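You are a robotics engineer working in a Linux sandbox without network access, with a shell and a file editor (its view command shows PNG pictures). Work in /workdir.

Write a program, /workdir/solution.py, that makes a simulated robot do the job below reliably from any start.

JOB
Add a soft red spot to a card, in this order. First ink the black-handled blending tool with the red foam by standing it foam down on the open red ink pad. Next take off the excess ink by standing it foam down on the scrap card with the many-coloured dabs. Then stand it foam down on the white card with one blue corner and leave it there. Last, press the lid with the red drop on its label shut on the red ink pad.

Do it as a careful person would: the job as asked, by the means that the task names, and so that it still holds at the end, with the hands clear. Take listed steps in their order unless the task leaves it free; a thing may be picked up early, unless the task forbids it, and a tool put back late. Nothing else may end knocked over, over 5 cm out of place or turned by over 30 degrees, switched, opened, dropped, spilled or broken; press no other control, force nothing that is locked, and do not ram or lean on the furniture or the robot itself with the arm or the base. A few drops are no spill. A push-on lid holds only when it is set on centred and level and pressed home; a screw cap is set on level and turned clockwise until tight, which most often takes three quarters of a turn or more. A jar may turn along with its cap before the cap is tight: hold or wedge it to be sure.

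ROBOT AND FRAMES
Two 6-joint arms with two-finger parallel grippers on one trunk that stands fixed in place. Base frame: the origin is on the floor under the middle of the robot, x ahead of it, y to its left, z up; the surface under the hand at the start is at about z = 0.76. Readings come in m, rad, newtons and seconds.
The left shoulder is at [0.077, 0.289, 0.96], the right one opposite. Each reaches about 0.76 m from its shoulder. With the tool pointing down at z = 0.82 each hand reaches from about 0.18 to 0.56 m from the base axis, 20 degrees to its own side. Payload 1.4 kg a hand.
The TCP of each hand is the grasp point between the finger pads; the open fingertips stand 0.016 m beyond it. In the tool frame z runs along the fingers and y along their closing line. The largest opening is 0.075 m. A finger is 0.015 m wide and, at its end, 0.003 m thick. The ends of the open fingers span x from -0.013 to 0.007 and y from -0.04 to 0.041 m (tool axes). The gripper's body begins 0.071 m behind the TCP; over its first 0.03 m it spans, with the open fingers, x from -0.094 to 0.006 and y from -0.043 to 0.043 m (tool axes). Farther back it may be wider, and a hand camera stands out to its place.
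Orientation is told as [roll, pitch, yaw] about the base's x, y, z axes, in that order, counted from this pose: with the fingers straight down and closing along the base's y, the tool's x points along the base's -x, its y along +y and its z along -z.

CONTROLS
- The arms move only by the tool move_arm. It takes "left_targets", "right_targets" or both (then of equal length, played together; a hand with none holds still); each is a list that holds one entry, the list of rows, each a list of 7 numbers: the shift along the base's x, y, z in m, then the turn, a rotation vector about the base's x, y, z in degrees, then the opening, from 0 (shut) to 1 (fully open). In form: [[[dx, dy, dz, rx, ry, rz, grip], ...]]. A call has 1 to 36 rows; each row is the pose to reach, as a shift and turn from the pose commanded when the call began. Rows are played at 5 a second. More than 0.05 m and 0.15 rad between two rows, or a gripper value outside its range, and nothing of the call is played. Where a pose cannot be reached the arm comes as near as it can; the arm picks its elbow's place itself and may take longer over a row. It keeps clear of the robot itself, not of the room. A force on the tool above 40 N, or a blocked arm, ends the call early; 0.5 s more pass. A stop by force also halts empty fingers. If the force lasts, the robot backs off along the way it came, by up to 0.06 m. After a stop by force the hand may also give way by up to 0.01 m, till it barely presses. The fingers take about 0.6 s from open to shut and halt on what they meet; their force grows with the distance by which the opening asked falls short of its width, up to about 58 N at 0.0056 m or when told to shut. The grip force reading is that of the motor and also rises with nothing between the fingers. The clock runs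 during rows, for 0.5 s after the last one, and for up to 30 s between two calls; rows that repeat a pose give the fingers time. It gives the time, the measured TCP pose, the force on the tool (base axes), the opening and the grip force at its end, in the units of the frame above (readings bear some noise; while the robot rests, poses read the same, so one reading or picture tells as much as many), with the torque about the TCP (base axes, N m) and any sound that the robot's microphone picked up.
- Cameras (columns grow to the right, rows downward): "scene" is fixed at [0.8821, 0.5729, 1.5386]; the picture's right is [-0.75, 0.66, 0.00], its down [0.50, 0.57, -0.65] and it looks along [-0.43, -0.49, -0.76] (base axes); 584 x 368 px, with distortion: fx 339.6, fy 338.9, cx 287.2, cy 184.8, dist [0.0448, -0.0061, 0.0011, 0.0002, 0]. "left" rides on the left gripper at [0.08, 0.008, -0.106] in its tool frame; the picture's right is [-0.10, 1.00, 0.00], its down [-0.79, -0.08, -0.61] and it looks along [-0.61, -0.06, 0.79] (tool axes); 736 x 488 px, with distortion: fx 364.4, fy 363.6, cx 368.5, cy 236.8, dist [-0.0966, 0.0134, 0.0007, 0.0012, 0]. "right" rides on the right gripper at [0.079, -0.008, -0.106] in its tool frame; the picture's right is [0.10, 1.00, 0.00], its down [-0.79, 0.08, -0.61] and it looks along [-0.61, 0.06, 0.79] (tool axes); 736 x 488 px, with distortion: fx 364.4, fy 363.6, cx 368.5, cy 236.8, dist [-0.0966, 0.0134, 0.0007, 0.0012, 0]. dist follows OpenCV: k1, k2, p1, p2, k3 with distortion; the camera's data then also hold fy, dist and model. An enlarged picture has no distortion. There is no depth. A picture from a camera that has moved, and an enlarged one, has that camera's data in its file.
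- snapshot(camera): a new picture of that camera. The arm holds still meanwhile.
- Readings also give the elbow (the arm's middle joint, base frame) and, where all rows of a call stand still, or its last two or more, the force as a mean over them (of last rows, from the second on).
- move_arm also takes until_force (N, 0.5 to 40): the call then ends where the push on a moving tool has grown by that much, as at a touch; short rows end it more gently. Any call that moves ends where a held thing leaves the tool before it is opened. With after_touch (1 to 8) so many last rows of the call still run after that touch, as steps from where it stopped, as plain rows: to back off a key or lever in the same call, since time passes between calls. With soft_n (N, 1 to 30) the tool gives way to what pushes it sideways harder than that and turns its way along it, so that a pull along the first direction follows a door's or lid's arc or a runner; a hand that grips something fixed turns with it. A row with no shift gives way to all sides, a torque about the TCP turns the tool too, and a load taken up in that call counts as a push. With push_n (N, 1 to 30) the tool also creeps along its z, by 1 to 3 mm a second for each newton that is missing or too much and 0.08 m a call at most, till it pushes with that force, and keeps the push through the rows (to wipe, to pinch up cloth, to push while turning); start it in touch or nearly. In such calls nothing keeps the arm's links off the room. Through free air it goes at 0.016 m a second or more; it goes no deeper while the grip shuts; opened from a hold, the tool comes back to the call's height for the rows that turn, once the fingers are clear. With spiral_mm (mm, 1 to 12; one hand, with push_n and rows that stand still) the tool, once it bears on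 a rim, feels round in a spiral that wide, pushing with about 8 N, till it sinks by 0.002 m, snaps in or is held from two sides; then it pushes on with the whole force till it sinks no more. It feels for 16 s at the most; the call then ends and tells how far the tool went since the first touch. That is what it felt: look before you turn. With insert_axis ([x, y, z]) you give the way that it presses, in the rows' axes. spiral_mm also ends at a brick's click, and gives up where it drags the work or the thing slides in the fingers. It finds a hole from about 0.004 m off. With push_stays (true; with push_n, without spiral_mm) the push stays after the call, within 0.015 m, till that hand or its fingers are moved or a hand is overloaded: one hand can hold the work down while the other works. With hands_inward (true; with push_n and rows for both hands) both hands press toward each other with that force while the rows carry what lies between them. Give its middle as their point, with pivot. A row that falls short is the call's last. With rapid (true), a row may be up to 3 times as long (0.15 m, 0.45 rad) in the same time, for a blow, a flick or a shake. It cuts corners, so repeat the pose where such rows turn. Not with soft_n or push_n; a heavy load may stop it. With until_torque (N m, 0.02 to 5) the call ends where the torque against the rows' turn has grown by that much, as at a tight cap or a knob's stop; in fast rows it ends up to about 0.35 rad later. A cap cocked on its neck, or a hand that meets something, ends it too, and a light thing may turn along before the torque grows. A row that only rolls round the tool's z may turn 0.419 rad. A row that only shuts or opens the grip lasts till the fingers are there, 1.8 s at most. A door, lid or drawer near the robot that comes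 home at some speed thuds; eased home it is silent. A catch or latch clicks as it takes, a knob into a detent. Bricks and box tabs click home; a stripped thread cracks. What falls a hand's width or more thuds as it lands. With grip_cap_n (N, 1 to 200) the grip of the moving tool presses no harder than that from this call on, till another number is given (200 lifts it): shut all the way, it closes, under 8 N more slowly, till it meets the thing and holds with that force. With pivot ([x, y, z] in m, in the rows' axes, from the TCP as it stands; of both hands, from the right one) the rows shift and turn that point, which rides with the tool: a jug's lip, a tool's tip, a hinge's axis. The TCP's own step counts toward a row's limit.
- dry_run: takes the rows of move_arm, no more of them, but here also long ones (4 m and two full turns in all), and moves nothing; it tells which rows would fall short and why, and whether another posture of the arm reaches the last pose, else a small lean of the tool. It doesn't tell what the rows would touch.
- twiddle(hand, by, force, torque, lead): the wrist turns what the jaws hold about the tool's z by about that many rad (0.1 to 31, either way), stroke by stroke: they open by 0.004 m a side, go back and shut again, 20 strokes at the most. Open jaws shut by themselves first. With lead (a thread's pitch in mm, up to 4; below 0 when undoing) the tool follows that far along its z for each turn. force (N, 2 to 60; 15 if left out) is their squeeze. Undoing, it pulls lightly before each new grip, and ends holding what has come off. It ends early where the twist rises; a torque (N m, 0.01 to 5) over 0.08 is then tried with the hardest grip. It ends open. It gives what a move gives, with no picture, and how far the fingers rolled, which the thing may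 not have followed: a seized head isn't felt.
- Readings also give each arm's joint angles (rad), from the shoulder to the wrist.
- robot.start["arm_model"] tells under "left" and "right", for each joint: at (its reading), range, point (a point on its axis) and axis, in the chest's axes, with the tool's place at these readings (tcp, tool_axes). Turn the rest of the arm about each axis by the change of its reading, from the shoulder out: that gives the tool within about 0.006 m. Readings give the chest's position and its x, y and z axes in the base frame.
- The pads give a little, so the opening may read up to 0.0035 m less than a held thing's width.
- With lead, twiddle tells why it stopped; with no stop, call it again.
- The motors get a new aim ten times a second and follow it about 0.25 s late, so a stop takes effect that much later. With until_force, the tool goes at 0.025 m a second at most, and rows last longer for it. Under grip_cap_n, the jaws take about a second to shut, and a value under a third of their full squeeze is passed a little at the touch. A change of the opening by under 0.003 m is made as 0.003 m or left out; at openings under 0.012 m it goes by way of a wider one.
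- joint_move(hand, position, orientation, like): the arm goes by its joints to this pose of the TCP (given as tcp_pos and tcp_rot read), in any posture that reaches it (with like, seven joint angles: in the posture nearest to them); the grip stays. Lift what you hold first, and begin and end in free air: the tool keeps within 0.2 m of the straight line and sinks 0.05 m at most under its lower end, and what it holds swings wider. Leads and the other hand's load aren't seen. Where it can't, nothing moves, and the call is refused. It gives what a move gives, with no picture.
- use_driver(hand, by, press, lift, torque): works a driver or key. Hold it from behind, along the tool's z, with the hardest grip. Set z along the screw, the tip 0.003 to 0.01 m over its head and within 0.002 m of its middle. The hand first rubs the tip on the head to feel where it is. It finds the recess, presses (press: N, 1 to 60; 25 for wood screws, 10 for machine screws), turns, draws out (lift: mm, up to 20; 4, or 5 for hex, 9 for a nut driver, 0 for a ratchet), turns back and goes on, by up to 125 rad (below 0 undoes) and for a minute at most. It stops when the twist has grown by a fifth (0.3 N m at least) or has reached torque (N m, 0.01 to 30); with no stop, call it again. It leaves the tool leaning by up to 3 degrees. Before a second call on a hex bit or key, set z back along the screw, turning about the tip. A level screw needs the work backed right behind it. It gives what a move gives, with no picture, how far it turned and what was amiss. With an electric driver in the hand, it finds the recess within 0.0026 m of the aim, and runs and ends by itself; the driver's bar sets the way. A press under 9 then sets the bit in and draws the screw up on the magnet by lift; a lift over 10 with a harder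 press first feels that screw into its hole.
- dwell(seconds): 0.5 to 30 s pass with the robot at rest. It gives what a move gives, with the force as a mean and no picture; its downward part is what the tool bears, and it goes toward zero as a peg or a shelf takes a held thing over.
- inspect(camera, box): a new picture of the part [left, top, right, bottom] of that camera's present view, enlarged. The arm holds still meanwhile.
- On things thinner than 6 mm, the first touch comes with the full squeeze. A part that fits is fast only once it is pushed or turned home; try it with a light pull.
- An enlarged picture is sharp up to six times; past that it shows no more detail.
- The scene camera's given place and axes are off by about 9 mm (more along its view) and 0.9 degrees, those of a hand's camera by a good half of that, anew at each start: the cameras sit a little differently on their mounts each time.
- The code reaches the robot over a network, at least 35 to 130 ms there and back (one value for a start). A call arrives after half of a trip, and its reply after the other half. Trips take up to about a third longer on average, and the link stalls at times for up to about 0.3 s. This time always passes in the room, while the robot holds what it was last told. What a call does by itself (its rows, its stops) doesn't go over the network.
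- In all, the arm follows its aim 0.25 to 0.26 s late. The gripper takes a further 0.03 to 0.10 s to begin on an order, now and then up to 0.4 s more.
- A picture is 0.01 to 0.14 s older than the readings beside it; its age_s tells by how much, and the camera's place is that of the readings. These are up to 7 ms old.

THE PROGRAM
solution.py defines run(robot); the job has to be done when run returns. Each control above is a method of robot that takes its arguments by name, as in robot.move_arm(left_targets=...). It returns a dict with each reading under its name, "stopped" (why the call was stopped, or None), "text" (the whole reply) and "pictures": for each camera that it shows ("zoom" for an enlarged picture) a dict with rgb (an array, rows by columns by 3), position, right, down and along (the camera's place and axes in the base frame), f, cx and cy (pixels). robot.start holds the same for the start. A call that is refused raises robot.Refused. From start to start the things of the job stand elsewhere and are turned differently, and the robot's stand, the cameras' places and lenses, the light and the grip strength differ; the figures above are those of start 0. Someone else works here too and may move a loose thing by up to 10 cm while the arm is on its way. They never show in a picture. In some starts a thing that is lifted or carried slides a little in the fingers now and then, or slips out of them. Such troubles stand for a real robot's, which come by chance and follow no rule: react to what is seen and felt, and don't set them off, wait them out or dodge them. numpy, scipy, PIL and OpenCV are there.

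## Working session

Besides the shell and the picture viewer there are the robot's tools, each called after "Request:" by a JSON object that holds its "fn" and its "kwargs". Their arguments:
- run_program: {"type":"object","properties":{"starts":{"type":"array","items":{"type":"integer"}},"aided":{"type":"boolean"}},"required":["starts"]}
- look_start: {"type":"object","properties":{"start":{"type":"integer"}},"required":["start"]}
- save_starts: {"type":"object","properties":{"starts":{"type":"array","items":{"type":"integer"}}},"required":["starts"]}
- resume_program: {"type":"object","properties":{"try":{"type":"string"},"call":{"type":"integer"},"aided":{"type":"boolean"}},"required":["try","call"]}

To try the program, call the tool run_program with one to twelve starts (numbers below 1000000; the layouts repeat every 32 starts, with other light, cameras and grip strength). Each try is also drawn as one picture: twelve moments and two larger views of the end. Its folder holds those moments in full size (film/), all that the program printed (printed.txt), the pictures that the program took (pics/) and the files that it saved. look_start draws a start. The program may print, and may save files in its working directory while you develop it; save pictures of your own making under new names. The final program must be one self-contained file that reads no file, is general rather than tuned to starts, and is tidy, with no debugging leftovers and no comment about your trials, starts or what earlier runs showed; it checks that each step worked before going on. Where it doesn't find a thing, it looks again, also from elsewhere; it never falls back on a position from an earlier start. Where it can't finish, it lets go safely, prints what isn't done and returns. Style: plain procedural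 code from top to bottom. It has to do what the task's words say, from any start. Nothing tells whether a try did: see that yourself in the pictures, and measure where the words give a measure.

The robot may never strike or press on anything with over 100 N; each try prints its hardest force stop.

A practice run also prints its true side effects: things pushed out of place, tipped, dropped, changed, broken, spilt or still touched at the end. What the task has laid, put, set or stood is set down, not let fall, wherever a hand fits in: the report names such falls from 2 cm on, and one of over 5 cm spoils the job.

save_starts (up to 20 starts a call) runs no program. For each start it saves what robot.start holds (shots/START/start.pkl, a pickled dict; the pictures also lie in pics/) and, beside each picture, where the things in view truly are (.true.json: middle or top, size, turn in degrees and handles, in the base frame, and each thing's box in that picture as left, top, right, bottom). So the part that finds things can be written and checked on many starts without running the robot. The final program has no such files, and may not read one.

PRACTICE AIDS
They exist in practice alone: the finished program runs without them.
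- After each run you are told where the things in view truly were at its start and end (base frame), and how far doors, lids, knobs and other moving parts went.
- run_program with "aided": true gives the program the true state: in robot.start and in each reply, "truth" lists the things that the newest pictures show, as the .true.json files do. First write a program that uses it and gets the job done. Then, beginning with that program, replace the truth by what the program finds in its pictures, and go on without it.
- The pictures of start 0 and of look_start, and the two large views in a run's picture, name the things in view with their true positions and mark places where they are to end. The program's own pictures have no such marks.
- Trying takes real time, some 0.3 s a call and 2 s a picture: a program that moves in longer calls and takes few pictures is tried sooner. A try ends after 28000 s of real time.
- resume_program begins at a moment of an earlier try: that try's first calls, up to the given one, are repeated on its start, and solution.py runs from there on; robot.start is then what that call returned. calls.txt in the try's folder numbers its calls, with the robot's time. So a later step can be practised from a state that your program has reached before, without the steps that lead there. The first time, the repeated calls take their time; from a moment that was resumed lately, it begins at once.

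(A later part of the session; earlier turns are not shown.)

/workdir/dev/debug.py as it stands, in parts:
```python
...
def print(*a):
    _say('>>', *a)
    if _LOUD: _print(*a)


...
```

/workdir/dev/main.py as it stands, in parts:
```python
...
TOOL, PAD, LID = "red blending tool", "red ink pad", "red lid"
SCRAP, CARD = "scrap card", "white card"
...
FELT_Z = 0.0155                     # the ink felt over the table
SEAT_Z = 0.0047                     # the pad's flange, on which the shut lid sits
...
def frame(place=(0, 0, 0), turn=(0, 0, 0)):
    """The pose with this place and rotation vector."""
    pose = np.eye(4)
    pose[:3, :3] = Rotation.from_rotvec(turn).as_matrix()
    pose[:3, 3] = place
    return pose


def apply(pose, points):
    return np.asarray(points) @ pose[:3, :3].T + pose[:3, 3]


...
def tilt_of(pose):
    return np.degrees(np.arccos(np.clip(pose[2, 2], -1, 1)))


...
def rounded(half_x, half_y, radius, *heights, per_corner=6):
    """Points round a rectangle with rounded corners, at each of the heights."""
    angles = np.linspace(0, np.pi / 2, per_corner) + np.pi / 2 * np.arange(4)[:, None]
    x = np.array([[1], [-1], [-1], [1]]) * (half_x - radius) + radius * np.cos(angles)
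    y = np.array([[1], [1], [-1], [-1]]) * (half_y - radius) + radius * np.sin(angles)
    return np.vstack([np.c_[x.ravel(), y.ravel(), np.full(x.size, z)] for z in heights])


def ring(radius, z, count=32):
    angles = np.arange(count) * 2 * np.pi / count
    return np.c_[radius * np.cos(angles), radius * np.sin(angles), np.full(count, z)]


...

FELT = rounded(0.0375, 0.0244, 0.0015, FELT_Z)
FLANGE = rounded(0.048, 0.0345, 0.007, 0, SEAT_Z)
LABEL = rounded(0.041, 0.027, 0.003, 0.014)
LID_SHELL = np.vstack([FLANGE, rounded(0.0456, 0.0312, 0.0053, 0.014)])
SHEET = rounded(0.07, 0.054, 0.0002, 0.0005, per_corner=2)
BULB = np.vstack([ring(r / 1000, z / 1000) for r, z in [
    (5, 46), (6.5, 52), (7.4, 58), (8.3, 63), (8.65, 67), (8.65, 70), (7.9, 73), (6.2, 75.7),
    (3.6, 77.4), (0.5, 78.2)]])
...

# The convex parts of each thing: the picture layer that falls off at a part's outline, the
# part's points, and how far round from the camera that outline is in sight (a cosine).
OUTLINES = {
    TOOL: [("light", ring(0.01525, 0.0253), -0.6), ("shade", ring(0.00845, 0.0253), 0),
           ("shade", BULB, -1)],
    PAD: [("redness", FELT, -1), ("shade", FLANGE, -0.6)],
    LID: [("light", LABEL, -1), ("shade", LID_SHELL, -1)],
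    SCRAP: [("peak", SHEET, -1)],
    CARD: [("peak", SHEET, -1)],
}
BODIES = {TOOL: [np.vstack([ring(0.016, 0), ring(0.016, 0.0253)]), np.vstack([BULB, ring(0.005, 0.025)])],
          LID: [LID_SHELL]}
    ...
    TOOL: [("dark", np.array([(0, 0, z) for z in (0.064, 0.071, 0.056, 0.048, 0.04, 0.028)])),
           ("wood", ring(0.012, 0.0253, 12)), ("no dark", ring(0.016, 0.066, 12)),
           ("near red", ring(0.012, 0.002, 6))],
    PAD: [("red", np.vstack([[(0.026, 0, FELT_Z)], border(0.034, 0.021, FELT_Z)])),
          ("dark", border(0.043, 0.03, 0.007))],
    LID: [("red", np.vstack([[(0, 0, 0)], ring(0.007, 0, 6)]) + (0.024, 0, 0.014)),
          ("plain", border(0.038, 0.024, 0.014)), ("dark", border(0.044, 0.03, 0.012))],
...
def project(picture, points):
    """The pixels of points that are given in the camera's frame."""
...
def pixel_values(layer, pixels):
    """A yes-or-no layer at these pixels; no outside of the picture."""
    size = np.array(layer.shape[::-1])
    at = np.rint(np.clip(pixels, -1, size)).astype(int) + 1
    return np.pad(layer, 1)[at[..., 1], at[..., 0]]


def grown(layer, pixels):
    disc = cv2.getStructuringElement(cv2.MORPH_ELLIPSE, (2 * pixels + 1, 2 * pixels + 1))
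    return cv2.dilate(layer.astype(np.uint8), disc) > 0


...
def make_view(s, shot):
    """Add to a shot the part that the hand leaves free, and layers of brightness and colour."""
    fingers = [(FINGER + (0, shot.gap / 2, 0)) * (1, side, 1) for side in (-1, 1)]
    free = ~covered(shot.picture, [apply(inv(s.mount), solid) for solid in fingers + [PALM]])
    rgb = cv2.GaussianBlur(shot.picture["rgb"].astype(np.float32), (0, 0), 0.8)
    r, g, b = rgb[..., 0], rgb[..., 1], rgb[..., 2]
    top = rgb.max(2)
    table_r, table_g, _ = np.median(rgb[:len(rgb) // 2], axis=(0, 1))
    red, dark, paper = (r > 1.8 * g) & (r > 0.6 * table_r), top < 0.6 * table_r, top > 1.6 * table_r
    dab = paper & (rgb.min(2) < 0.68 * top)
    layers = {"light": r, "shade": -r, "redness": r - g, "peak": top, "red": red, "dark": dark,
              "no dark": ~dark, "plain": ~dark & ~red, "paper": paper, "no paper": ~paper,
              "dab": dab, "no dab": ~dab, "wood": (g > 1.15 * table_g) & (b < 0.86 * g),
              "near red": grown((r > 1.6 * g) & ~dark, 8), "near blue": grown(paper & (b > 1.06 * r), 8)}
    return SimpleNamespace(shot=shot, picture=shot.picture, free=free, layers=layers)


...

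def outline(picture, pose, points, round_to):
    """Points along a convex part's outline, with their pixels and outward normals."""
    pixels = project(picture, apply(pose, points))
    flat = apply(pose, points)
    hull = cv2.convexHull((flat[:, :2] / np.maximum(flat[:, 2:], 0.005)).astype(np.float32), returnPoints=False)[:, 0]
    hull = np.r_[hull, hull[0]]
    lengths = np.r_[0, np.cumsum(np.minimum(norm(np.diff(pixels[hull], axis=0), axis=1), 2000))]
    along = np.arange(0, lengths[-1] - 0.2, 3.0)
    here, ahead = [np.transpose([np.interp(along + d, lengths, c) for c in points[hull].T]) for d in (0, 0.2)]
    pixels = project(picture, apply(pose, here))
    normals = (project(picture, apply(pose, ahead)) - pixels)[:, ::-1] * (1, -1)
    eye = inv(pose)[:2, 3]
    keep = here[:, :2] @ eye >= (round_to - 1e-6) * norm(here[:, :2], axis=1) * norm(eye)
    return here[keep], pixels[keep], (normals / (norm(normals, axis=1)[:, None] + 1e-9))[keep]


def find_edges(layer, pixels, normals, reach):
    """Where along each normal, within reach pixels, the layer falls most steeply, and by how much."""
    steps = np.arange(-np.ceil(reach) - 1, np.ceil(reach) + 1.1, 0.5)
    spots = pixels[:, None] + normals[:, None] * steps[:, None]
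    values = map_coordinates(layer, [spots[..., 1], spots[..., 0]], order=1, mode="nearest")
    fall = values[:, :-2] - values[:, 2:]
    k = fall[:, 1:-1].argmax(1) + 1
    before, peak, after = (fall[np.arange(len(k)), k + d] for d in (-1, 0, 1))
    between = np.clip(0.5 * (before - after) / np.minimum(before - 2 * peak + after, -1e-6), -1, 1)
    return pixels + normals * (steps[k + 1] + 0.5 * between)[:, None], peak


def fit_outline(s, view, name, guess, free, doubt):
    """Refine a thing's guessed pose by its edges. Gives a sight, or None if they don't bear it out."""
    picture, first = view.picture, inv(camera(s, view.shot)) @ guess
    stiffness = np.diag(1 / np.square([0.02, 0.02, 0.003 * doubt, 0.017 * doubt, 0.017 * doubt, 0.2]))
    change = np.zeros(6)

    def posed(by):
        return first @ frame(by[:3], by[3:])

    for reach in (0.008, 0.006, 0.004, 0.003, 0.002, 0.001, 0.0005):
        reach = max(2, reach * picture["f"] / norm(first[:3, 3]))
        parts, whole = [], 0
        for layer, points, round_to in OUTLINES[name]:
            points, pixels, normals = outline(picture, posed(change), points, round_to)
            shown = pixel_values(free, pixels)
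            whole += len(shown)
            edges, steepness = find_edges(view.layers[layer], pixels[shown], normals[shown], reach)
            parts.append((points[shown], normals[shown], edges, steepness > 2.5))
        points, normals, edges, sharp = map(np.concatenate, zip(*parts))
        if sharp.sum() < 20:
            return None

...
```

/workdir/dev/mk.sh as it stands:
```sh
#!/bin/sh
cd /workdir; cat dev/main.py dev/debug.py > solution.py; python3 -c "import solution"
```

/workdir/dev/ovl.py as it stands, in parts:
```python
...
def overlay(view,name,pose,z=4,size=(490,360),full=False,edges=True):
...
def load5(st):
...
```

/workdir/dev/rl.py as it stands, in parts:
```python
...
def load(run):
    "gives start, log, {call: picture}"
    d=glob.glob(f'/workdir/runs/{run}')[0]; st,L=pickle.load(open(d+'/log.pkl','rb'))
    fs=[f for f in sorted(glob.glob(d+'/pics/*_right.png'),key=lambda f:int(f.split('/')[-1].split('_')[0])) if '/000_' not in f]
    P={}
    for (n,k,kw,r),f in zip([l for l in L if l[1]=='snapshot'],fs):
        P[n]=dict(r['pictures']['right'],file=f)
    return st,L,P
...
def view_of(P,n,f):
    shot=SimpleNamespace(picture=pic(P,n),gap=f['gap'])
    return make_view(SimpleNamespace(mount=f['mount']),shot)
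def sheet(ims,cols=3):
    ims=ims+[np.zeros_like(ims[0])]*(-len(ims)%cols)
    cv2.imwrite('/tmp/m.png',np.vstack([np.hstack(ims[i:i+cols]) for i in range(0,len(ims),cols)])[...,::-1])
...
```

View /tmp/m.png

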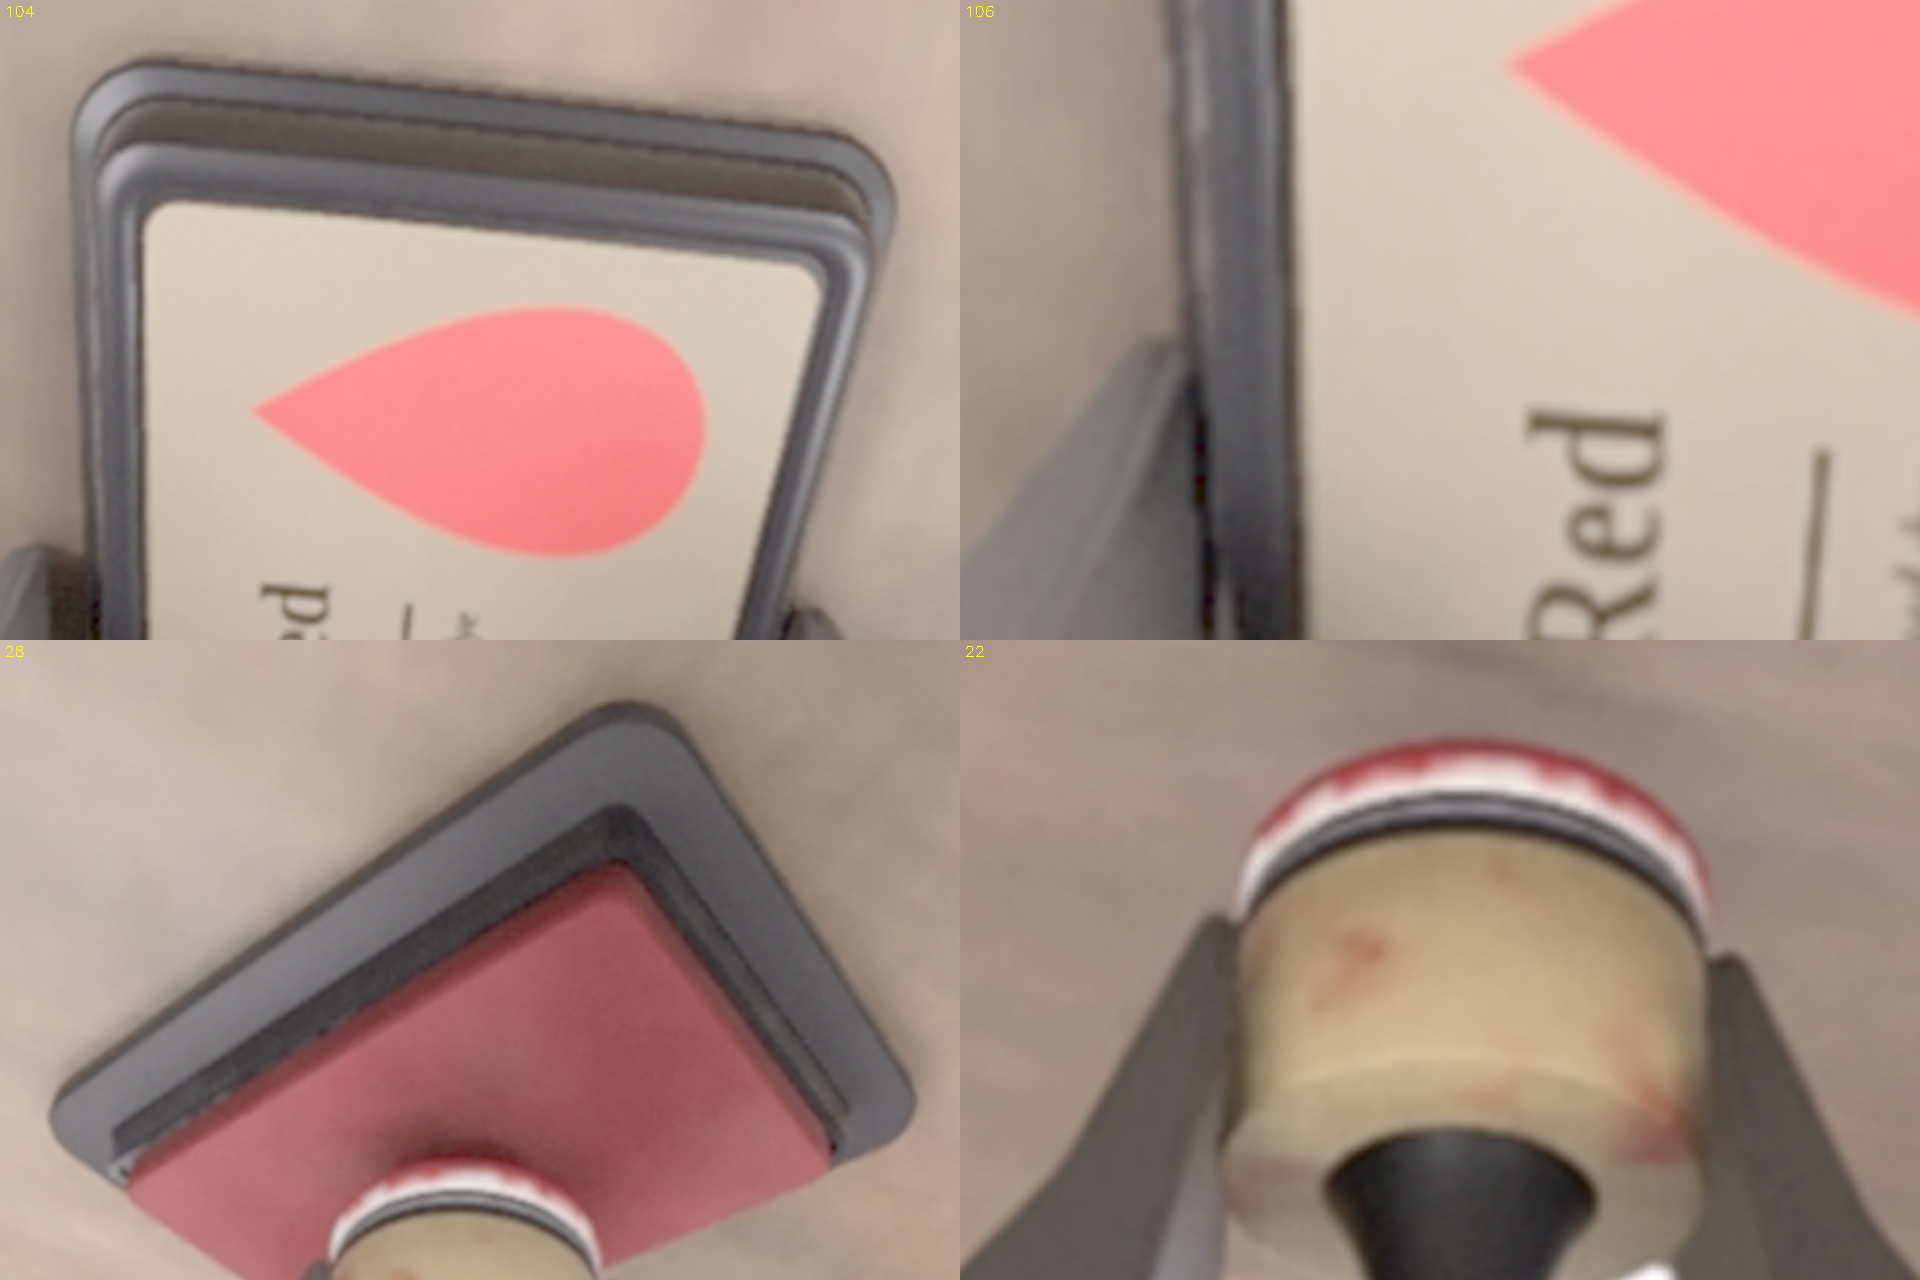

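```bash
cd /workdir && python3 - <<'E'
p='dev/main.py'; t=open(p).read()
t=t.replace('''def ring(radius, z, count=32):
    angles = np.arange(count) * 2 * np.pi / count
    return np.c_[radius * np.cos(angles), radius * np.sin(angles), np.full(count, z)]
''','''def ring(radius, *heights, count=32):
    angles = np.arange(count) * 2 * np.pi / count
    return np.vstack([np.c_[radius * np.cos(angles), radius * np.sin(angles), np.full(count, z)] for z in heights])
''')
t=t.replace("ring(0.012, 0.0253, 12)","ring(0.012, 0.0253, count=12)").replace("ring(0.016, 0.066, 12)","ring(0.016, 0.066, count=12)").replace("ring(0.012, 0.002, 6)","ring(0.012, 0.002, count=6)").replace("ring(0.007, 0, 6)","ring(0.007, 0, count=6)")
t=t.replace("FELT = rounded(0.0375, 0.0244, 0.0015, FELT_Z)\nFLANGE = rounded(0.048, 0.0345, 0.007, 0, SEAT_Z)\n","FELT = rounded(0.0375, 0.0244, 0.0015, 0.011, FELT_Z)\nPAD_SHELL = np.vstack([rounded(0.048, 0.0345, 0.007, 0, SEAT_Z), FELT])\n")
t=t.replace("LID_SHELL = np.vstack([FLANGE, rounded(0.0456, 0.0312, 0.0053, 0.014)])","LID_SHELL = np.vstack([rounded(0.048, 0.0345, 0.007, 0, 0.0013), rounded(0.0456, 0.0312, 0.0053, 0.013)])")
a=t.index("# The convex parts of each thing"); b=t.index("BODIES = ")
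t=t[:a]+'''# The convex parts of each thing: the picture layer that falls off at a part's outline, the
# part's points, and the heights between which that outline is a clear edge.
OUTLINES = {
    TOOL: [("light", ring(0.01525, 0.009, 0.0253), (0, 0.0092)),
           ("shade", ring(0.00845, 0.0253, 0.026), (0, 0.0254)), ("shade", BULB, (0.047, 1))],
    PAD: [("redness", FELT, (FELT_Z - 0.0001, 1)), ("shade", PAD_SHELL, (-1, 1))],
    LID: [("light", LABEL, (-1, 1)), ("shade", LID_SHELL, (-1, 1))],
    SCRAP: [("peak", SHEET, (-1, 1))],
    CARD: [("peak", SHEET, (-1, 1))],
}
'''+t[b:]
t=t.replace("np.vstack([ring(0.016, 0), ring(0.016, 0.0253)])","ring(0.016, 0, 0.0253)")
t=t.replace("def outline(picture, pose, points, round_to):","def outline(picture, pose, points, heights):")
t=t.replace('''    eye = inv(pose)[:2, 3]
    keep = here[:, :2] @ eye >= (round_to - 1e-6) * norm(here[:, :2], axis=1) * norm(eye)
''','''    keep = (heights[0] < here[:, 2]) & (here[:, 2] < heights[1])
''')
t=t.replace("for layer, points, round_to in OUTLINES[name]:","for layer, points, heights in OUTLINES[name]:").replace("posed(change), points, round_to)","posed(change), points, heights)")
t=t.replace('"shade": -r,','"shade": -g,')
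open(p,'w').write(t)
E
export OMP_NUM_THREADS=1; python3 dev/offl.py 8 1 | cut -c76-220
cat > dev/refit.py <<'E'
import sys; sys.path.insert(0,'/workdir/dev')
from rl import *
st,L,P=load(sys.argv[1]); name={'t':TOOL,'p':PAD,'l':LID,'s':SCRAP,'c':CARD}[sys.argv[2]]
for n,k,nm,f in L:
    if k=='fit' and nm==name and n>12:
        v=view_of(P,n,f); M.camera=lambda s,sh:f['camera']
        s=M.fit_outline(None,v,name,f['camera']@f['guess'],v.free,f['doubt'])
        if s is None: print(n,None); continue
        W=f['camera']@s.pose
        print(n,(W[:3,3]-(0,0,.76))*1000,'tilt %.1f shown %.2f match %.2f'%(tilt_of(W),s.shown,s.match),(f['mount']@s.pose)[:3,3]*1000)
E
python3 dev/refit.py 006_start0 t | head -22;python3 dev/refit.py 006_start0 l | head -6; python3 dev/refit.py 006_start0 p | head -6
```

```text
0.5 |ink 1.00 1.00 e  0 -0 -0 z -2 t0.5 |lid 1.00 0.99 e  2  1 -3 z -2 t0.4 |                                     0.5s
        |                                     |                                     |                                     0.3s
2.1 |                                     |                                     |                                     0.2s
0.6 |ink 0.71 1.00 e  1  0 -1 z  0 t1.0 |lid 0.64 0.99 e  2  3 -3 z -1 t0.4 |                                     0.1s
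0.4 |ink 0.88 0.99 e  0  0 -0 z -0 t0.1 |lid 0.53 0.98 e  3  5 -3 z -3 t0.6 |ble 1.00 0.95 e -1 -1  1 z  1 t0.2 0.1s
1.0 |ink 0.83 0.99 e  0 -0  0 z -0 t0.2 |lid 0.49 0.98 e  1  3 -2 z -3 t0.3 |ble 1.00 0.90 e -1 -0  2 z  2 t0.3 0.1s
 t0.5 |                                     |                                     |                                     0.1s
 t0.8 |                                     |                                     |                                     0.1s
0.4 |ink 0.85 0.99 e -2 -1  2 z -1 t0.9 |lid 1.00 0.98 e  0  2 -0 z -1 t0.4 |ble 1.00 0.95 e -4 -1  4 z  1 t0.5 0.1s
0.4 |ink 1.00 1.00 e -0 -0  1 z -0 t0.5 |lid 0.52 0.97 e  1  2 -1 z -2 t0.8 |ble 1.00 0.98 e -1  0  2 z  1 t0.2 0.1s
 t0.9 |ink 1.00 1.00 e -1 -0  2 z  0 t1.2 |lid 0.88 0.95 e  0  1 -1 z -2 t0.6 |                                     0.1s
0.3 |ink 1.00 1.00 e  0 -0 -1 z -0 t0.6 |                                     |ble 1.00 0.95 e -0  0  0 z  1 t0.9 0.1s
0.4 |ink 1.00 1.00 e -0 -0  0 z -0 t0.5 |lid 0.82 0.99 e  1  2 -2 z -3 t0.2 |ble 1.00 0.95 e -1 -0  1 z  1 t0.2 0.1s
 t0.1 |ink 1.00 1.00 e  0 -0  0 z  1 t0.2 |lid 1.00 0.98 e  1  3 -3 z -2 t0.1 |                                     0.1s
        |ink 1.00 0.95 e -1  0 -1 z  0 t1.1 |lid 0.33 1.00 e -1  1 -2 z -1 t1.8 |                                     0.1s
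        |                                     |lid 1.00 0.83 e  0 -1  3 z  0 t1.6 |                                     0.1s
 t1.1 |                                     |lid 1.00 0.92 e -1 -0  1 z -0 t0.3 |                                     0.1s
0.9 |ink 1.00 1.00 e  0 -0 -1 z  0 t0.8 |lid 0.98 0.99 e  2  2 -4 z -1 t0.4 |ble 1.00 0.86 e  2 -1 -1 z -1 t0.6 0.1s


0.1 |ink 1.00 0.98 e -1 -1  2 z -0 t1.7 |lid 1.00 0.99 e  1  2 -3 z -4 t0.5 |                                     0.5s
0.2 |                                     |                                     |                                     0.1s
0.4 |                                     |                                     |                                     0.1s
0.1 |ink 0.72 0.99 e  3  3 -3 z -5 t0.6 |lid 0.42 0.99 e  9 10-10 z-12 t2.8 |ble 1.00 0.81 e -5 -0 -5 z -5 t9.5 0.1s
0.1 |ink 0.79 0.99 e  2  0 -4 z -2 t1.1 |                                     |ble 1.00 0.96 e  2 -1 -4 z -1 t1.3 0.2s
0.1 |ink 0.91 0.98 e -0 -2 -2 z  1 t1.9 |                                     |ble 1.00 0.92 e  0 -1 -2 z  0 t0.2 0.2s
 t0.5 |                                     |                                     |                                     0.1s
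 t0.7 |                                     |                                     |                                     0.1s
 t0.7 |ink 0.92 0.99 e  0  1 -1 z -1 t0.3 |lid 0.98 0.98 e  2  3 -2 z -1 t0.6 |                                     0.1s
 t1.0 |ink 1.00 1.00 e -0 -0 -1 z -0 t0.4 |lid 0.57 0.96 e  1  2 -2 z -1 t0.5 |                                     0.1s
0.7 |ink 1.00 0.99 e -1 -0  1 z  0 t0.3 |lid 1.00 0.92 e  1  1 -1 z -1 t0.3 |ble 1.00 0.99 e -1  1  2 z  0 t0.4 0.1s
 t0.7 |ink 1.00 1.00 e -0 -0 -1 z -0 t0.7 |lid 0.48 0.82 e  1  0 -2 z -2 t0.3 |                                     0.1s
 t0.7 |ink 1.00 1.00 e -1 -1  1 z  0 t0.3 |lid 0.71 0.97 e  1  1 -1 z -1 t0.5 |                                     0.2s
 t0.9 |ink 1.00 0.98 e -0 -0  1 z  1 t0.8 |lid 1.00 0.99 e  1  2 -1 z -1 t0.8 |                                     0.1s
        |ink 1.00 1.00 e -0 -1  1 z  0 t0.5 |lid 0.55 0.98 e  0 -0 -0 z  1 t0.8 |                                     0.1s
        |                                     |lid 1.00 0.88 e  0 -0  2 z  1 t1.0 |                                     0.1s
 t0.8 |                                     |lid 1.00 0.97 e  0  1 -0 z -1 t0.2 |                                     0.1s
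0.7 |ink 1.00 0.98 e -1 -1  1 z  1 t0.8 |lid 1.00 0.99 e  1  2 -2 z -2 t0.2 |ble 1.00 0.82 e  4 -2 -1 z -2 t3.3 0.1s

14 None
16 None
18 [ 441.6 -255.2    3.4] tilt 0.3 shown 0.82 match 0.97 [ 4.8  0.3 25.1]
20 None
22 [ 434.7 -256.5   28.1] tilt 1.0 shown 0.66 match 0.99 [ 4.5 -0.1 22.7]
24 [ 385.3 -218.    41. ] tilt 0.2 shown 0.67 match 1.00 [ 4.6 -0.1 22.8]
28 [ 316.7 -173.    27.9] tilt 0.7 shown 0.68 match 0.99 [ 4.5 -0.1 23.1]
30 [ 316.4 -172.4   19.1] tilt 0.4 shown 0.67 match 1.00 [ 4.4 -0.1 23.1]
34 None
34 None
38 None
41 [ 317.1 -170.3   18.1] tilt 1.0 shown 1.00 match 0.98 [20.6 -0.2 68.8]
43 [ 316.  -172.1   18.8] tilt 1.1 shown 0.83 match 0.93 [ 4.2 -1.3 26.1]
45 [ 315.3 -170.3   19.2] tilt 1.3 shown 0.71 match 1.00 [ 2.2 -0.1 24.3]
47 [ 311.5 -172.    31.9] tilt 1.2 shown 0.72 match 1.00 [ 2.3 -0.1 24.2]
49 [ 448.9 -333.9   36.2] tilt 1.2 shown 0.76 match 1.00 [ 2.9 -0.1 26.8]
52 [ 496.9 -407.5   14. ] tilt 0.6 shown 0.77 match 1.00 [ 2.9 -0.1 26.9]
54 [ 498.3 -408.4    1.9] tilt 0.7 shown 0.76 match 1.00 [ 2.9 -0.1 26.9]
58 None
65 None
67 None
69 None
96 [417.5  -5.9   1.2] tilt 1.7 shown 1.00 match 0.82 [ 1.7  5.2 82.6]
100 [417.8  -5.4   0.3] tilt 1.4 shown 1.00 match 0.78 [ 1.4  0.1 47.3]
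104 None
106 None
108 None
112 None
24 [ 319.2 -171.5    1.4] tilt 0.8 shown 0.64 match 0.91 [67.  61.6 42.6]
28 [ 318.4 -172.3    1.4] tilt 0.5 shown 0.90 match 0.77 [11.6 -0.1 48.6]
34 [ 317.7 -171.4    1. ] tilt 0.9 shown 0.88 match 0.85 [ 30.2   0.1 117. ]
91 [ 315.4 -173.     0.9] tilt 0.8 shown 1.00 match 0.99 [-1.7 -0.7 69. ]
112 [ 316.9 -172.3    0.8] tilt 1.1 shown 0.82 match 0.94 [-0.1 -1.1 54.6]
112 [ 316.9 -172.3    0.8] tilt 1.1 shown 0.82 match 0.94 [-0.1 -1.1 54.6]
```

```bash
cd /workdir && python3 - <<'E'
p='dev/main.py'; t=open(p).read()
t=t.replace('"shade": -g,','"shade": -r,').replace('("shade", PAD_SHELL, (-1, 1))','("shade", PAD_SHELL, (-1, SEAT_Z + 0.0001))')
t=t.replace('''def fit_outline(''','''def best_shift(view, name, pose, free):
    """The small level shift of a thing that puts most of its outline on edges."""
    shifts = np.mgrid[-0.008:0.0081:0.001, -0.008:0.0081:0.001, 0:1].reshape(3, -1).T
    scores = -norm(shifts, axis=1)
    for layer, points, heights in OUTLINES[name]:
        points, pixels, normals = outline(view.picture, pose, points, heights)
        shown = pixel_values(free, pixels)
        pixels = project(view.picture, apply(pose, points[shown] + shifts[:, None]))
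        inside, outside = (sample(view.layers[layer], pixels + side * normals[shown]) for side in (-1.5, 1.5))
        scores = scores + np.clip(inside - outside, -10, 25).sum(1)
    return shifts[scores.argmax()]


def fit_outline(''')
t=t.replace('''def grown(''','''def sample(layer, pixels):
    return map_coordinates(layer, [pixels[..., 1], pixels[..., 0]], order=1, mode="nearest")


def grown(''')
t=t.replace('''    spots = pixels[:, None] + normals[:, None] * steps[:, None]
    values = map_coordinates(layer, [spots[..., 1], spots[..., 0]], order=1, mode="nearest")
''','''    values = sample(layer, pixels[:, None] + normals[:, None] * steps[:, None])
''')
t=t.replace('''    stiffness = np.diag(''','''    first = first @ frame(best_shift(view, name, first, free))
    stiffness = np.diag(''')
t=t.replace("for reach in (0.008, 0.006, 0.004, 0.003, 0.002, 0.001, 0.0005):","for reach in (0.004, 0.003, 0.003, 0.002, 0.001, 0.0005):")
open(p,'w').write(t)
E
export OMP_NUM_THREADS=1; python3 dev/offl.py 8 1 2| cut -c1-220
python3 dev/refit.py 006_start0 t | head -19;python3 dev/refit.py 006_start0 l | head -6; python3 dev/refit.py 006_start0 p | head -6
```

```text
start 8 True [-6.9  1.3 11.7]
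survey |p c 0.73 1.00 e -1  0  1 z -3 t2.0 |e c 1.00 0.98 e -1 -0  1 z -0 t0.5 |ink 1.00 1.00 e  0 -0 -1 z -2 t0.5 |lid 1.00 0.99 e  1  1 -3 z -2 t0.4 |                                     0.5s
S      |                                     |e c 0.75 0.79 e  5  2 -3 z  8 t2.5 |                                     |                                     |                                     0.3s
S      |p c 0.63 1.00 e  0 -0 -0 z  3 t1.9 |e c 0.46 0.90 e  8  5 -8 z  4 t2.9 |                                     |                                     |                                     0.2s
T      |p c 1.00 1.00 e -0 -0  0 z  1 t1.0 |e c 0.84 0.99 e -0 -0  1 z  2 t0.6 |ink 0.71 0.99 e  1  0 -1 z -0 t1.5 |lid 0.64 0.98 e  2  4 -3 z -1 t0.5 |ble 1.00 0.94 e -0 -0  1 z  1 t0.2 0.1s
T      |p c 0.86 1.00 e -1  0  0 z  1 t0.3 |e c 0.70 0.99 e -1 -0  1 z  2 t0.4 |ink 0.86 0.99 e  0  0 -0 z -0 t0.1 |lid 0.53 0.98 e  3  5 -3 z -3 t0.6 |ble 1.00 0.97 e -1 -1  1 z  1 t0.2 0.1s
T      |p c 0.71 1.00 e  0 -1 -0 z -1 t0.4 |e c 0.51 0.99 e -0 -0  2 z -1 t1.0 |ink 0.82 0.99 e  0 -0  0 z -0 t0.2 |lid 0.49 0.98 e  1  3 -2 z -3 t0.2 |ble 1.00 0.92 e -1 -1  2 z  2 t0.3 0.1s
W      |                                     |e c 0.82 0.99 e  1  0 -0 z  1 t0.5 |                                     |                                     |                                     0.1s
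W      |                                     |e c 0.59 0.99 e  0  0 -0 z  1 t0.8 |                                     |                                     |                                     0.1s
P      |p c 0.40 0.98 e -5 -1  5 z -0 t0.4 |e c 0.76 1.00 e -4 -2  4 z  1 t0.4 |ink 0.85 0.99 e -2 -1  2 z -1 t1.1 |lid 1.00 0.98 e  0  2 -1 z -1 t0.5 |ble 1.00 0.97 e -4 -1  4 z  1 t0.5 0.1s
P      |p c 0.46 1.00 e  0  0 -0 z -2 t0.4 |e c 0.57 1.00 e -1  1  1 z -1 t0.4 |ink 1.00 1.00 e -0 -0  1 z -0 t0.5 |lid 0.52 0.97 e  1  2 -1 z -2 t0.8 |ble 1.00 0.98 e -1 -0  1 z  1 t0.2 0.1s
P      |                                     |e c 0.53 0.99 e -0  0  1 z  0 t0.9 |ink 1.00 1.00 e -1 -0  2 z  0 t1.2 |lid 0.88 0.95 e  0  1 -1 z -2 t0.6 |                                     0.1s
P      |p c 0.73 1.00 e -1  1  1 z  0 t0.2 |e c 0.84 0.98 e  0  0  0 z  1 t0.3 |ink 1.00 1.00 e  0 -1 -1 z -0 t0.6 |                                     |ble 1.00 0.97 e -0  0  0 z  0 t1.0 0.1s
P      |p c 0.67 1.00 e -0  0  0 z -1 t0.3 |e c 0.83 1.00 e -1  0  1 z  0 t0.4 |ink 1.00 1.00 e -0 -0  0 z -0 t0.6 |lid 0.82 0.99 e  1  2 -2 z -3 t0.2 |ble 1.00 0.96 e -1 -0  1 z  1 t0.2 0.1s
P      |                                     |e c 0.71 1.00 e  1  0 -0 z  0 t0.1 |ink 1.00 1.00 e  0 -0  0 z  1 t0.2 |lid 1.00 0.98 e  1  2 -2 z -2 t0.1 |                                     0.1s
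P      |                                     |                                     |ink 1.00 0.95 e -1  0 -1 z  0 t1.1 |lid 0.33 1.00 e -1  1 -2 z -1 t1.9 |                                     0.1s
L      |                                     |                                     |                                     |lid 1.00 0.86 e  0 -1  3 z  1 t1.8 |                                     0.1s
L      |                                     |e c 0.53 1.00 e -2  0  2 z -1 t1.1 |                                     |lid 1.00 0.94 e -1 -0  1 z -0 t0.3 |                                     0.1s
survey |p c 0.70 1.00 e -0 -0  0 z -2 t0.7 |e c 1.00 0.99 e -1 -0  1 z  1 t0.8 |ink 1.00 1.00 e  0 -0 -1 z  0 t0.8 |lid 0.98 0.99 e  2  2 -4 z -0 t0.3 |ble 1.00 0.89 e  1 -0 -1 z -1 t0.8 0.1s
[ 0.9  0.2  1.1  1.5  0.5 -5.5] [9.6 1.9 6.5] [ 0.1 -1.2 -0.2]
start 1 True [ 4.9 -3.6 -1.2]
survey |p c 0.81 1.00 e -1 -0  1 z -0 t0.6 |e c 0.84 0.99 e -1 -0  2 z -0 t0.1 |ink 1.00 0.99 e -0 -1  1 z -1 t1.4 |lid 1.00 0.99 e  1  2 -3 z -3 t0.4 |                                     0.5s
S      |p c 0.65 1.00 e -1 -0  0 z  3 t0.3 |e c 0.88 0.97 e  1  0 -0 z  0 t0.2 |                                     |                                     |                                     0.1s
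S      |p c 0.62 1.00 e -0 -0 -0 z  2 t0.3 |e c 0.58 0.93 e  2  1 -3 z -1 t0.5 |                                     |                                     |                                     0.1s
T      |p c 1.00 1.00 e -1  0  1 z  1 t0.1 |e c 0.93 0.99 e -1 -0  1 z  0 t0.1 |ink 0.68 1.00 e  3  3 -3 z -5 t0.8 |lid 0.41 1.00 e  8 10 -9 z-11 t2.2 |ble 1.00 0.94 e  2 -0 -4 z -4 t1.8 0.1s
T      |p c 0.89 1.00 e  1 -1 -1 z  0 t0.1 |e c 0.82 0.99 e -0 -1  0 z -0 t0.1 |ink 0.80 0.99 e  2  1 -5 z -2 t1.2 |                                     |ble 1.00 0.93 e  1 -1 -3 z -0 t1.0 0.2s
T      |p c 0.79 1.00 e  1 -0 -1 z -0 t0.2 |e c 0.37 1.00 e  1  1  0 z  0 t0.1 |ink 0.88 0.99 e -0 -2 -2 z  1 t1.9 |                                     |ble 1.00 0.87 e  1 -1 -2 z  0 t0.3 0.1s
W      |                                     |e c 0.84 0.99 e  0  0 -0 z  1 t0.5 |                                     |                                     |                                     0.1s
W      |                                     |e c 0.64 0.99 e -0  0 -0 z  2 t0.7 |                                     |                                     |                                     0.1s
P      |                                     |e c 0.79 0.99 e -1  0  1 z  1 t0.7 |ink 0.92 0.98 e  0  1 -1 z -1 t0.6 |lid 0.98 0.98 e  2  3 -2 z -1 t0.5 |                                     0.1s
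P      |                                     |e c 0.44 0.98 e -1  0  1 z -1 t1.0 |ink 1.00 1.00 e -0 -0 -1 z -0 t0.5 |lid 0.57 0.96 e  2  2 -2 z -2 t0.5 |                                     0.1s
P      |p c 0.60 1.00 e -2  2  2 z -1 t1.0 |e c 0.76 1.00 e -1  1  2 z  0 t0.7 |ink 1.00 0.99 e -1 -0  1 z  0 t0.3 |lid 1.00 0.94 e  1  1 -1 z -1 t0.2 |ble 1.00 1.00 e -1  1  2 z  1 t0.4 0.1s
P      |                                     |e c 0.50 1.00 e -1  0  1 z -0 t0.7 |ink 1.00 1.00 e -0 -0 -1 z -0 t0.8 |lid 0.48 0.82 e  2  0 -2 z -2 t1.5 |                                     0.1s
P      |                                     |e c 0.41 1.00 e -1  0  0 z  0 t0.7 |ink 1.00 1.00 e -1 -0  1 z  0 t0.3 |lid 0.71 0.97 e  1  1 -1 z -1 t0.4 |ble 0.64 0.98 e -1  1  2 z  1 t0.5 0.2s
P      |                                     |e c 0.69 1.00 e -0  0  0 z -1 t0.9 |ink 1.00 0.97 e -0 -0  1 z  1 t0.8 |lid 1.00 0.99 e  1  2 -1 z -0 t0.7 |                                     0.1s
P      |                                     |                                     |ink 1.00 1.00 e -0 -1  1 z  0 t0.5 |lid 0.55 0.98 e  0  0 -0 z  1 t0.8 |                                     0.1s
L      |                                     |                                     |                                     |lid 1.00 0.87 e  0 -0  2 z  1 t0.9 |                                     0.1s
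L      |                                     |e c 0.61 1.00 e -3  0  2 z -1 t0.9 |                                     |lid 1.00 0.96 e  0  1 -0 z -1 t0.2 |                                     0.1s
survey |p c 0.81 1.00 e -0 -0 -0 z -2 t0.4 |e c 0.78 0.99 e -1 -0  2 z  1 t0.8 |ink 1.00 1.00 e -0 -1  1 z  1 t0.6 |lid 1.00 0.99 e  1  2 -2 z -1 t0.2 |ble 1.00 0.80 e  5 -3 -1 z -2 t3.4 0.1s
[-0.5  0.4  0.7 -0.3 -3.1  0. ] [ 3.5 -3.7  6.7] [-0.  -0.9 -0. ]
start 2 True [ 2.5  2.6 -4.1]
survey |p c 0.70 1.00 e -2  1  2 z-13 t3.1 |e c 1.00 0.98 e -3 -0  4 z  0 t1.2 |ink 0.97 1.00 e  0  0 -0 z -3 t0.8 |lid 1.00 0.99 e  1  1 -2 z -2 t0.4 |                                     0.4s
S      |                                     |e c 0.70 0.82 e -4 -1  1 z  7 t2.6 |                                     |                                     |                                     0.2s
S      |p c 0.67 1.00 e -0 -0 -0 z  4 t0.7 |e c 0.44 0.80 e -2  0 -2 z  6 t2.6 |                                     |                                     |                                     0.2s
T      |p c 0.94 1.00 e -2  1  1 z  1 t0.5 |e c 0.81 0.97 e -3 -1  2 z  1 t0.4 |ink 1.00 1.00 e  1  0 -1 z -2 t0.9 |lid 1.00 0.97 e  4  4 -3 z -3 t0.7 |ble 1.00 0.90 e -1 -1  1 z  1 t0.2 0.2s
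T      |p c 0.75 1.00 e -1  0  0 z  1 t0.2 |e c 0.60 0.98 e  2 -0 -1 z  0 t0.7 |ink 1.00 1.00 e  2  1 -1 z -1 t0.7 |lid 1.00 0.97 e  4  5 -3 z -2 t0.7 |ble 1.00 0.95 e -1 -0  1 z  2 t0.4 0.1s
T      |p c 0.49 1.00 e -1 -0  0 z -0 t0.3 |e c 0.32 1.00 e  0 -1  1 z -0 t0.7 |ink 0.67 0.95 e  2  1 -2 z -3 t1.6 |lid 1.00 0.99 e  1  3 -2 z -1 t0.4 |ble 1.00 0.92 e -0 -1  2 z  3 t0.4 0.1s
W      |                                     |e c 0.75 0.99 e  0 -0 -0 z  5 t0.6 |                                     |                                     |                                     0.1s
W      |                                     |e c 0.58 0.99 e  0 -0 -0 z  6 t0.7 |                                     |                                     |                                     0.1s
P      |                                     |e c 0.91 0.99 e -1  0  1 z  3 t0.6 |ink 0.86 0.99 e  1 -0 -0 z  1 t0.7 |lid 1.00 0.98 e  2  2 -2 z -0 t0.4 |                                     0.2s
P      |                                     |e c 0.62 1.00 e -1  0  1 z -1 t0.5 |ink 1.00 1.00 e -0 -1  1 z  0 t1.3 |lid 0.93 0.99 e  0  1 -0 z -1 t0.2 |                                     0.1s
P      |p c 0.54 1.00 e -1  1  1 z -1 t0.5 |e c 0.76 0.98 e -2  1  2 z  3 t0.8 |ink 1.00 1.00 e -1 -0  2 z  1 t1.2 |lid 0.91 0.93 e -0  0  1 z -0 t0.4 |ble 1.00 0.96 e -1  1  4 z  1 t0.3 0.1s
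P      |p c 0.53 1.00 e -1  1  1 z  1 t0.5 |e c 0.67 1.00 e -1  0  1 z  4 t0.8 |ink 1.00 1.00 e -0 -0 -0 z  0 t0.2 |                                     |                                     0.1s
P      |p c 0.50 1.00 e -1  0  1 z -0 t0.2 |e c 0.59 1.00 e -1  0  2 z  1 t0.1 |ink 1.00 1.00 e -0 -1  1 z  0 t1.3 |lid 1.00 0.97 e  0  1 -1 z -1 t0.1 |                                     0.1s
P      |                                     |e c 0.99 0.99 e  0  0  0 z  2 t0.3 |ink 1.00 1.00 e  0 -0 -0 z  1 t0.3 |lid 0.61 1.00 e  1  1 -1 z -0 t0.6 |                                     0.1s
P      |                                     |e c 0.31 1.00 e  0  2 -8 z  0 t0.2 |ink 1.00 1.00 e -0  0 -1 z  1 t0.5 |lid 0.74 1.00 e -1  1 -0 z -1 t0.9 |ble 0.46 0.93 e  0  0  1 z  2 t0.7 0.1s
L      |                                     |                                     |                                     |lid 1.00 0.89 e  0 -0  1 z -1 t2.0 |                                     0.1s
L      |                                     |e c 0.66 1.00 e -2  0  2 z -0 t1.0 |ink 0.38 0.98 e  0 -0 -0 z -3 t0.8 |lid 1.00 0.93 e -0  0  1 z -0 t0.3 |                                     0.1s
survey |p c 0.71 1.00 e -1  0  1 z -0 t0.4 |e c 1.00 0.99 e -2 -0  2 z  2 t0.8 |ink 0.96 1.00 e  0  0 -0 z -1 t0.9 |lid 1.00 0.99 e  1  1 -1 z -1 t0.2 |ble 1.00 0.85 e  4 -2 -1 z -2 t3.0 0.1s
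[ 0.6 -0.3  0.8 -0.6  2.  -1.9] [0.2 2.8 4.6] [ 0.4 -1.  -0.1]
14 [ 443.7 -254.9    1.7] tilt 0.7 shown 1.00 match 0.93 [ 30.7  -3.7 111.7]
16 [ 442.5 -255.1    3.4] tilt 0.3 shown 1.00 match 0.96 [21.  -0.2 67.9]
18 [ 441.6 -255.2    3.5] tilt 0.4 shown 0.82 match 0.96 [ 4.9  0.3 25. ]
20 [ 441.1 -255.1    4.3] tilt 0.1 shown 0.68 match 1.00 [ 4.5 -0.1 23.2]
22 [ 434.6 -256.5   28.1] tilt 1.2 shown 0.68 match 0.98 [ 4.6 -0.1 22.7]
24 [ 385.4 -218.    41. ] tilt 0.2 shown 0.67 match 1.00 [ 4.5 -0.1 22.9]
28 [ 316.7 -173.    27.8] tilt 0.7 shown 0.67 match 0.99 [ 4.6 -0.2 23.1]
30 [ 316.3 -172.4   19.1] tilt 0.6 shown 0.67 match 1.00 [ 4.5 -0.1 23.1]
34 None
34 [ 318.4 -170.6   18.5] tilt 0.9 shown 1.00 match 0.96 [ 23.7   0.5 100.7]
38 [ 317.3 -170.2   18.6] tilt 1.3 shown 1.00 match 0.94 [ 34.5   1.2 109.6]
41 [ 317.  -170.4   18.2] tilt 1.1 shown 1.00 match 0.98 [20.7 -0.2 68.7]
43 [ 316.  -172.1   18.8] tilt 1.1 shown 0.83 match 0.93 [ 4.2 -1.3 26.1]
45 [ 315.3 -170.4   19.3] tilt 1.3 shown 0.71 match 1.00 [ 2.3 -0.1 24.2]
47 [ 311.6 -172.    31.9] tilt 1.2 shown 0.73 match 0.98 [ 2.2 -0.1 24.2]
49 [ 448.9 -333.8   36.1] tilt 1.2 shown 0.76 match 1.00 [ 2.9 -0.1 26.9]
52 [ 496.9 -407.5   14. ] tilt 0.5 shown 0.76 match 1.00 [ 2.9 -0.1 26.9]
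54 [ 498.4 -408.4    1.9] tilt 0.7 shown 0.77 match 1.00 [ 2.9 -0.  26.9]
58 None
96 [417.4  -5.9   1.1] tilt 1.7 shown 1.00 match 0.83 [ 1.7  5.2 82.6]
100 [417.8  -5.5   0.4] tilt 1.4 shown 1.00 match 0.76 [ 1.5  0.1 47.2]
104 None
106 None
108 None
112 None
24 [ 318.9 -171.7    1.8] tilt 0.7 shown 0.55 match 0.89 [67.2 61.5 42.2]
28 [ 318.3 -172.4    1.5] tilt 0.6 shown 0.93 match 0.84 [11.7 -0.1 48.6]
34 [ 317.7 -171.3    0.9] tilt 0.8 shown 0.88 match 0.85 [ 30.2   0.1 117. ]
91 [ 315.4 -173.     0.9] tilt 0.7 shown 1.00 match 0.99 [-1.7 -0.7 69. ]
112 [ 316.9 -172.3    0.8] tilt 1.1 shown 0.82 match 0.94 [-0.1 -1.1 54.6]
112 [ 316.9 -172.3    0.8] tilt 1.1 shown 0.82 match 0.94 [-0.1 -1.1 54.6]
```

```bash
cd /workdir && cat > dev/liddim.py <<'E'
import sys; sys.path.insert(0,'/workdir/dev')
from rl import *
import ovl
np.set_printoptions(precision=2,suppress=True,linewidth=200)
V=[]
st,L,P=load('006_start0')
for n,k,nm,f in L:
    if k=='fit' and nm==LID and n in(96,100,104,108): V.append([view_of(P,n,f),f['pose']])
for stt in (1,2,8,13,24,29):
    s,shots,R,O=ovl.load5(stt)
    for i in (8,13,15,16,18,25):
        v=make_view(s,shots[i]); M.camera=lambda s,sh:np.eye(4)
        g=inv(R[i]['T'])@O['red ink pad lid']
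        u=project(v.picture,apply(g,LID_SHELL))
        if pixel_values(v.free,u).mean()>0.75: V.append([v,g])
print(len(V))
def shape(p):
    p=p/1000
    return [("light",rounded(p[0],p[1],p[2],p[3]),(-1,1)),("shade",np.vstack([rounded(0.048,0.0345,p[4],0,p[5]),rounded(p[6],p[7],0.0053,p[8])]),(-1,1))]
p=np.array([41,27,3,14,7,1.3,45.6,31.2,13.]); p0=p.copy(); sig=np.array([2,2,1,.01,1,1,1,1,1])
def res(v,pose,p,E):
    out=[]
    for (layer,pts,h),(e,nn) in zip(shape(p),E):
        c=apply(pose,pts); u=project(v.picture,c)
        hull=cv2.convexHull((c[:,:2]/c[:,2:]).astype(np.float32),returnPoints=False)[:,0]; hull=np.r_[hull,hull[0]]
        fine=np.vstack([np.linspace(c[a],c[b],6)[:-1] for a,b in zip(hull,hull[1:])]); u=project(v.picture,fine); d=np.roll(u,-1,0)-u
        t=np.clip(((e[:,None]-u)*d).sum(2)/((d*d).sum(1)+1e-9),0,1); q=u+t[...,None]*d; k=norm(e[:,None]-q,axis=2).argmin(1)
        out.append(((q[np.arange(len(e)),k]-e)*nn).sum(1))
    return np.concatenate(out)
for it in range(5):
    H=np.diag(1/sig**2); b=(p-p0)/sig**2; st=[]
    for w in V:
        v,pose=w; E=[]
        for layer,pts,h in shape(p):
            _,u,nn=outline(v.picture,pose,pts,h); ok=pixel_values(v.free,u); e,sharp=find_edges(v.layers[layer],u[ok],nn[ok],4 if it<2 else 2.5); E.append((e[sharp>2.5],nn[ok][sharp>2.5]))
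        for _ in range(2):
            r=res(v,pose,p,E); W=1/(1+(r/0.7)**2); J=np.array([(res(v,pose@frame(d[:3],d[3:]),p,E)-r)/1e-5 for d in 1e-5*np.eye(6)])
            d=-np.linalg.solve((J*W)@J.T,(J*W)@r); pose=pose@frame(d[:3],d[3:])
        w[1]=pose; r=res(v,pose,p,E); W=1/(1+(r/0.7)**2)
        K=np.array([(res(v,pose,p+d,E)-r)/.02 for d in .02*np.eye(9)]); A=(K*W)@J.T@inv((J*W)@J.T); K2=K-A@J
        H+=(K2*W)@K2.T*.1; b+=(K2*W)@r*.1; st.append(np.mean(abs(r)<1))
    p-=np.linalg.solve(H,b); print(p,np.sqrt(np.diag(inv(H))),np.mean(st),np.min(st))
ims=[]
M.OUTLINES[LID]=ovl.OUTLINES[LID]=shape(p)
for v,pose in V[1:3]+V[6:8]: ims.append(ovl.overlay(v,LID,pose,size=(700,700)))
sheet(ims,4)
E
OMP_NUM_THREADS=1 python3 dev/liddim.py
```

```text
37
[40.51 26.78  3.05 14.    6.73  2.44 45.21 30.99 13.61] [0.12 0.06 0.36 0.01 0.37 0.53 0.3  0.17 0.33] 0.8168783405486552 0.5579710144927537
[40.45 26.7   3.12 14.    6.67  3.48 45.18 30.94 13.65] [0.1  0.05 0.32 0.01 0.28 0.4  0.29 0.16 0.31] 0.9095937209171752 0.8035087719298246
[40.43 26.67  3.13 14.    6.66  3.95 45.1  30.8  13.75] [0.09 0.05 0.29 0.01 0.25 0.27 0.29 0.18 0.32] 0.9608700058445439 0.8260869565217391
[40.43 26.66  3.13 14.    6.67  4.08 45.07 30.78 13.78] [0.09 0.05 0.29 0.01 0.24 0.26 0.29 0.18 0.32] 0.9675901365264216 0.8369565217391305
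[40.43 26.66  3.13 14.    6.67  4.11 45.05 30.75 13.79] [0.09 0.05 0.29 0.01 0.24 0.25 0.29 0.19 0.32] 0.9691683373762363 0.8439716312056738
```

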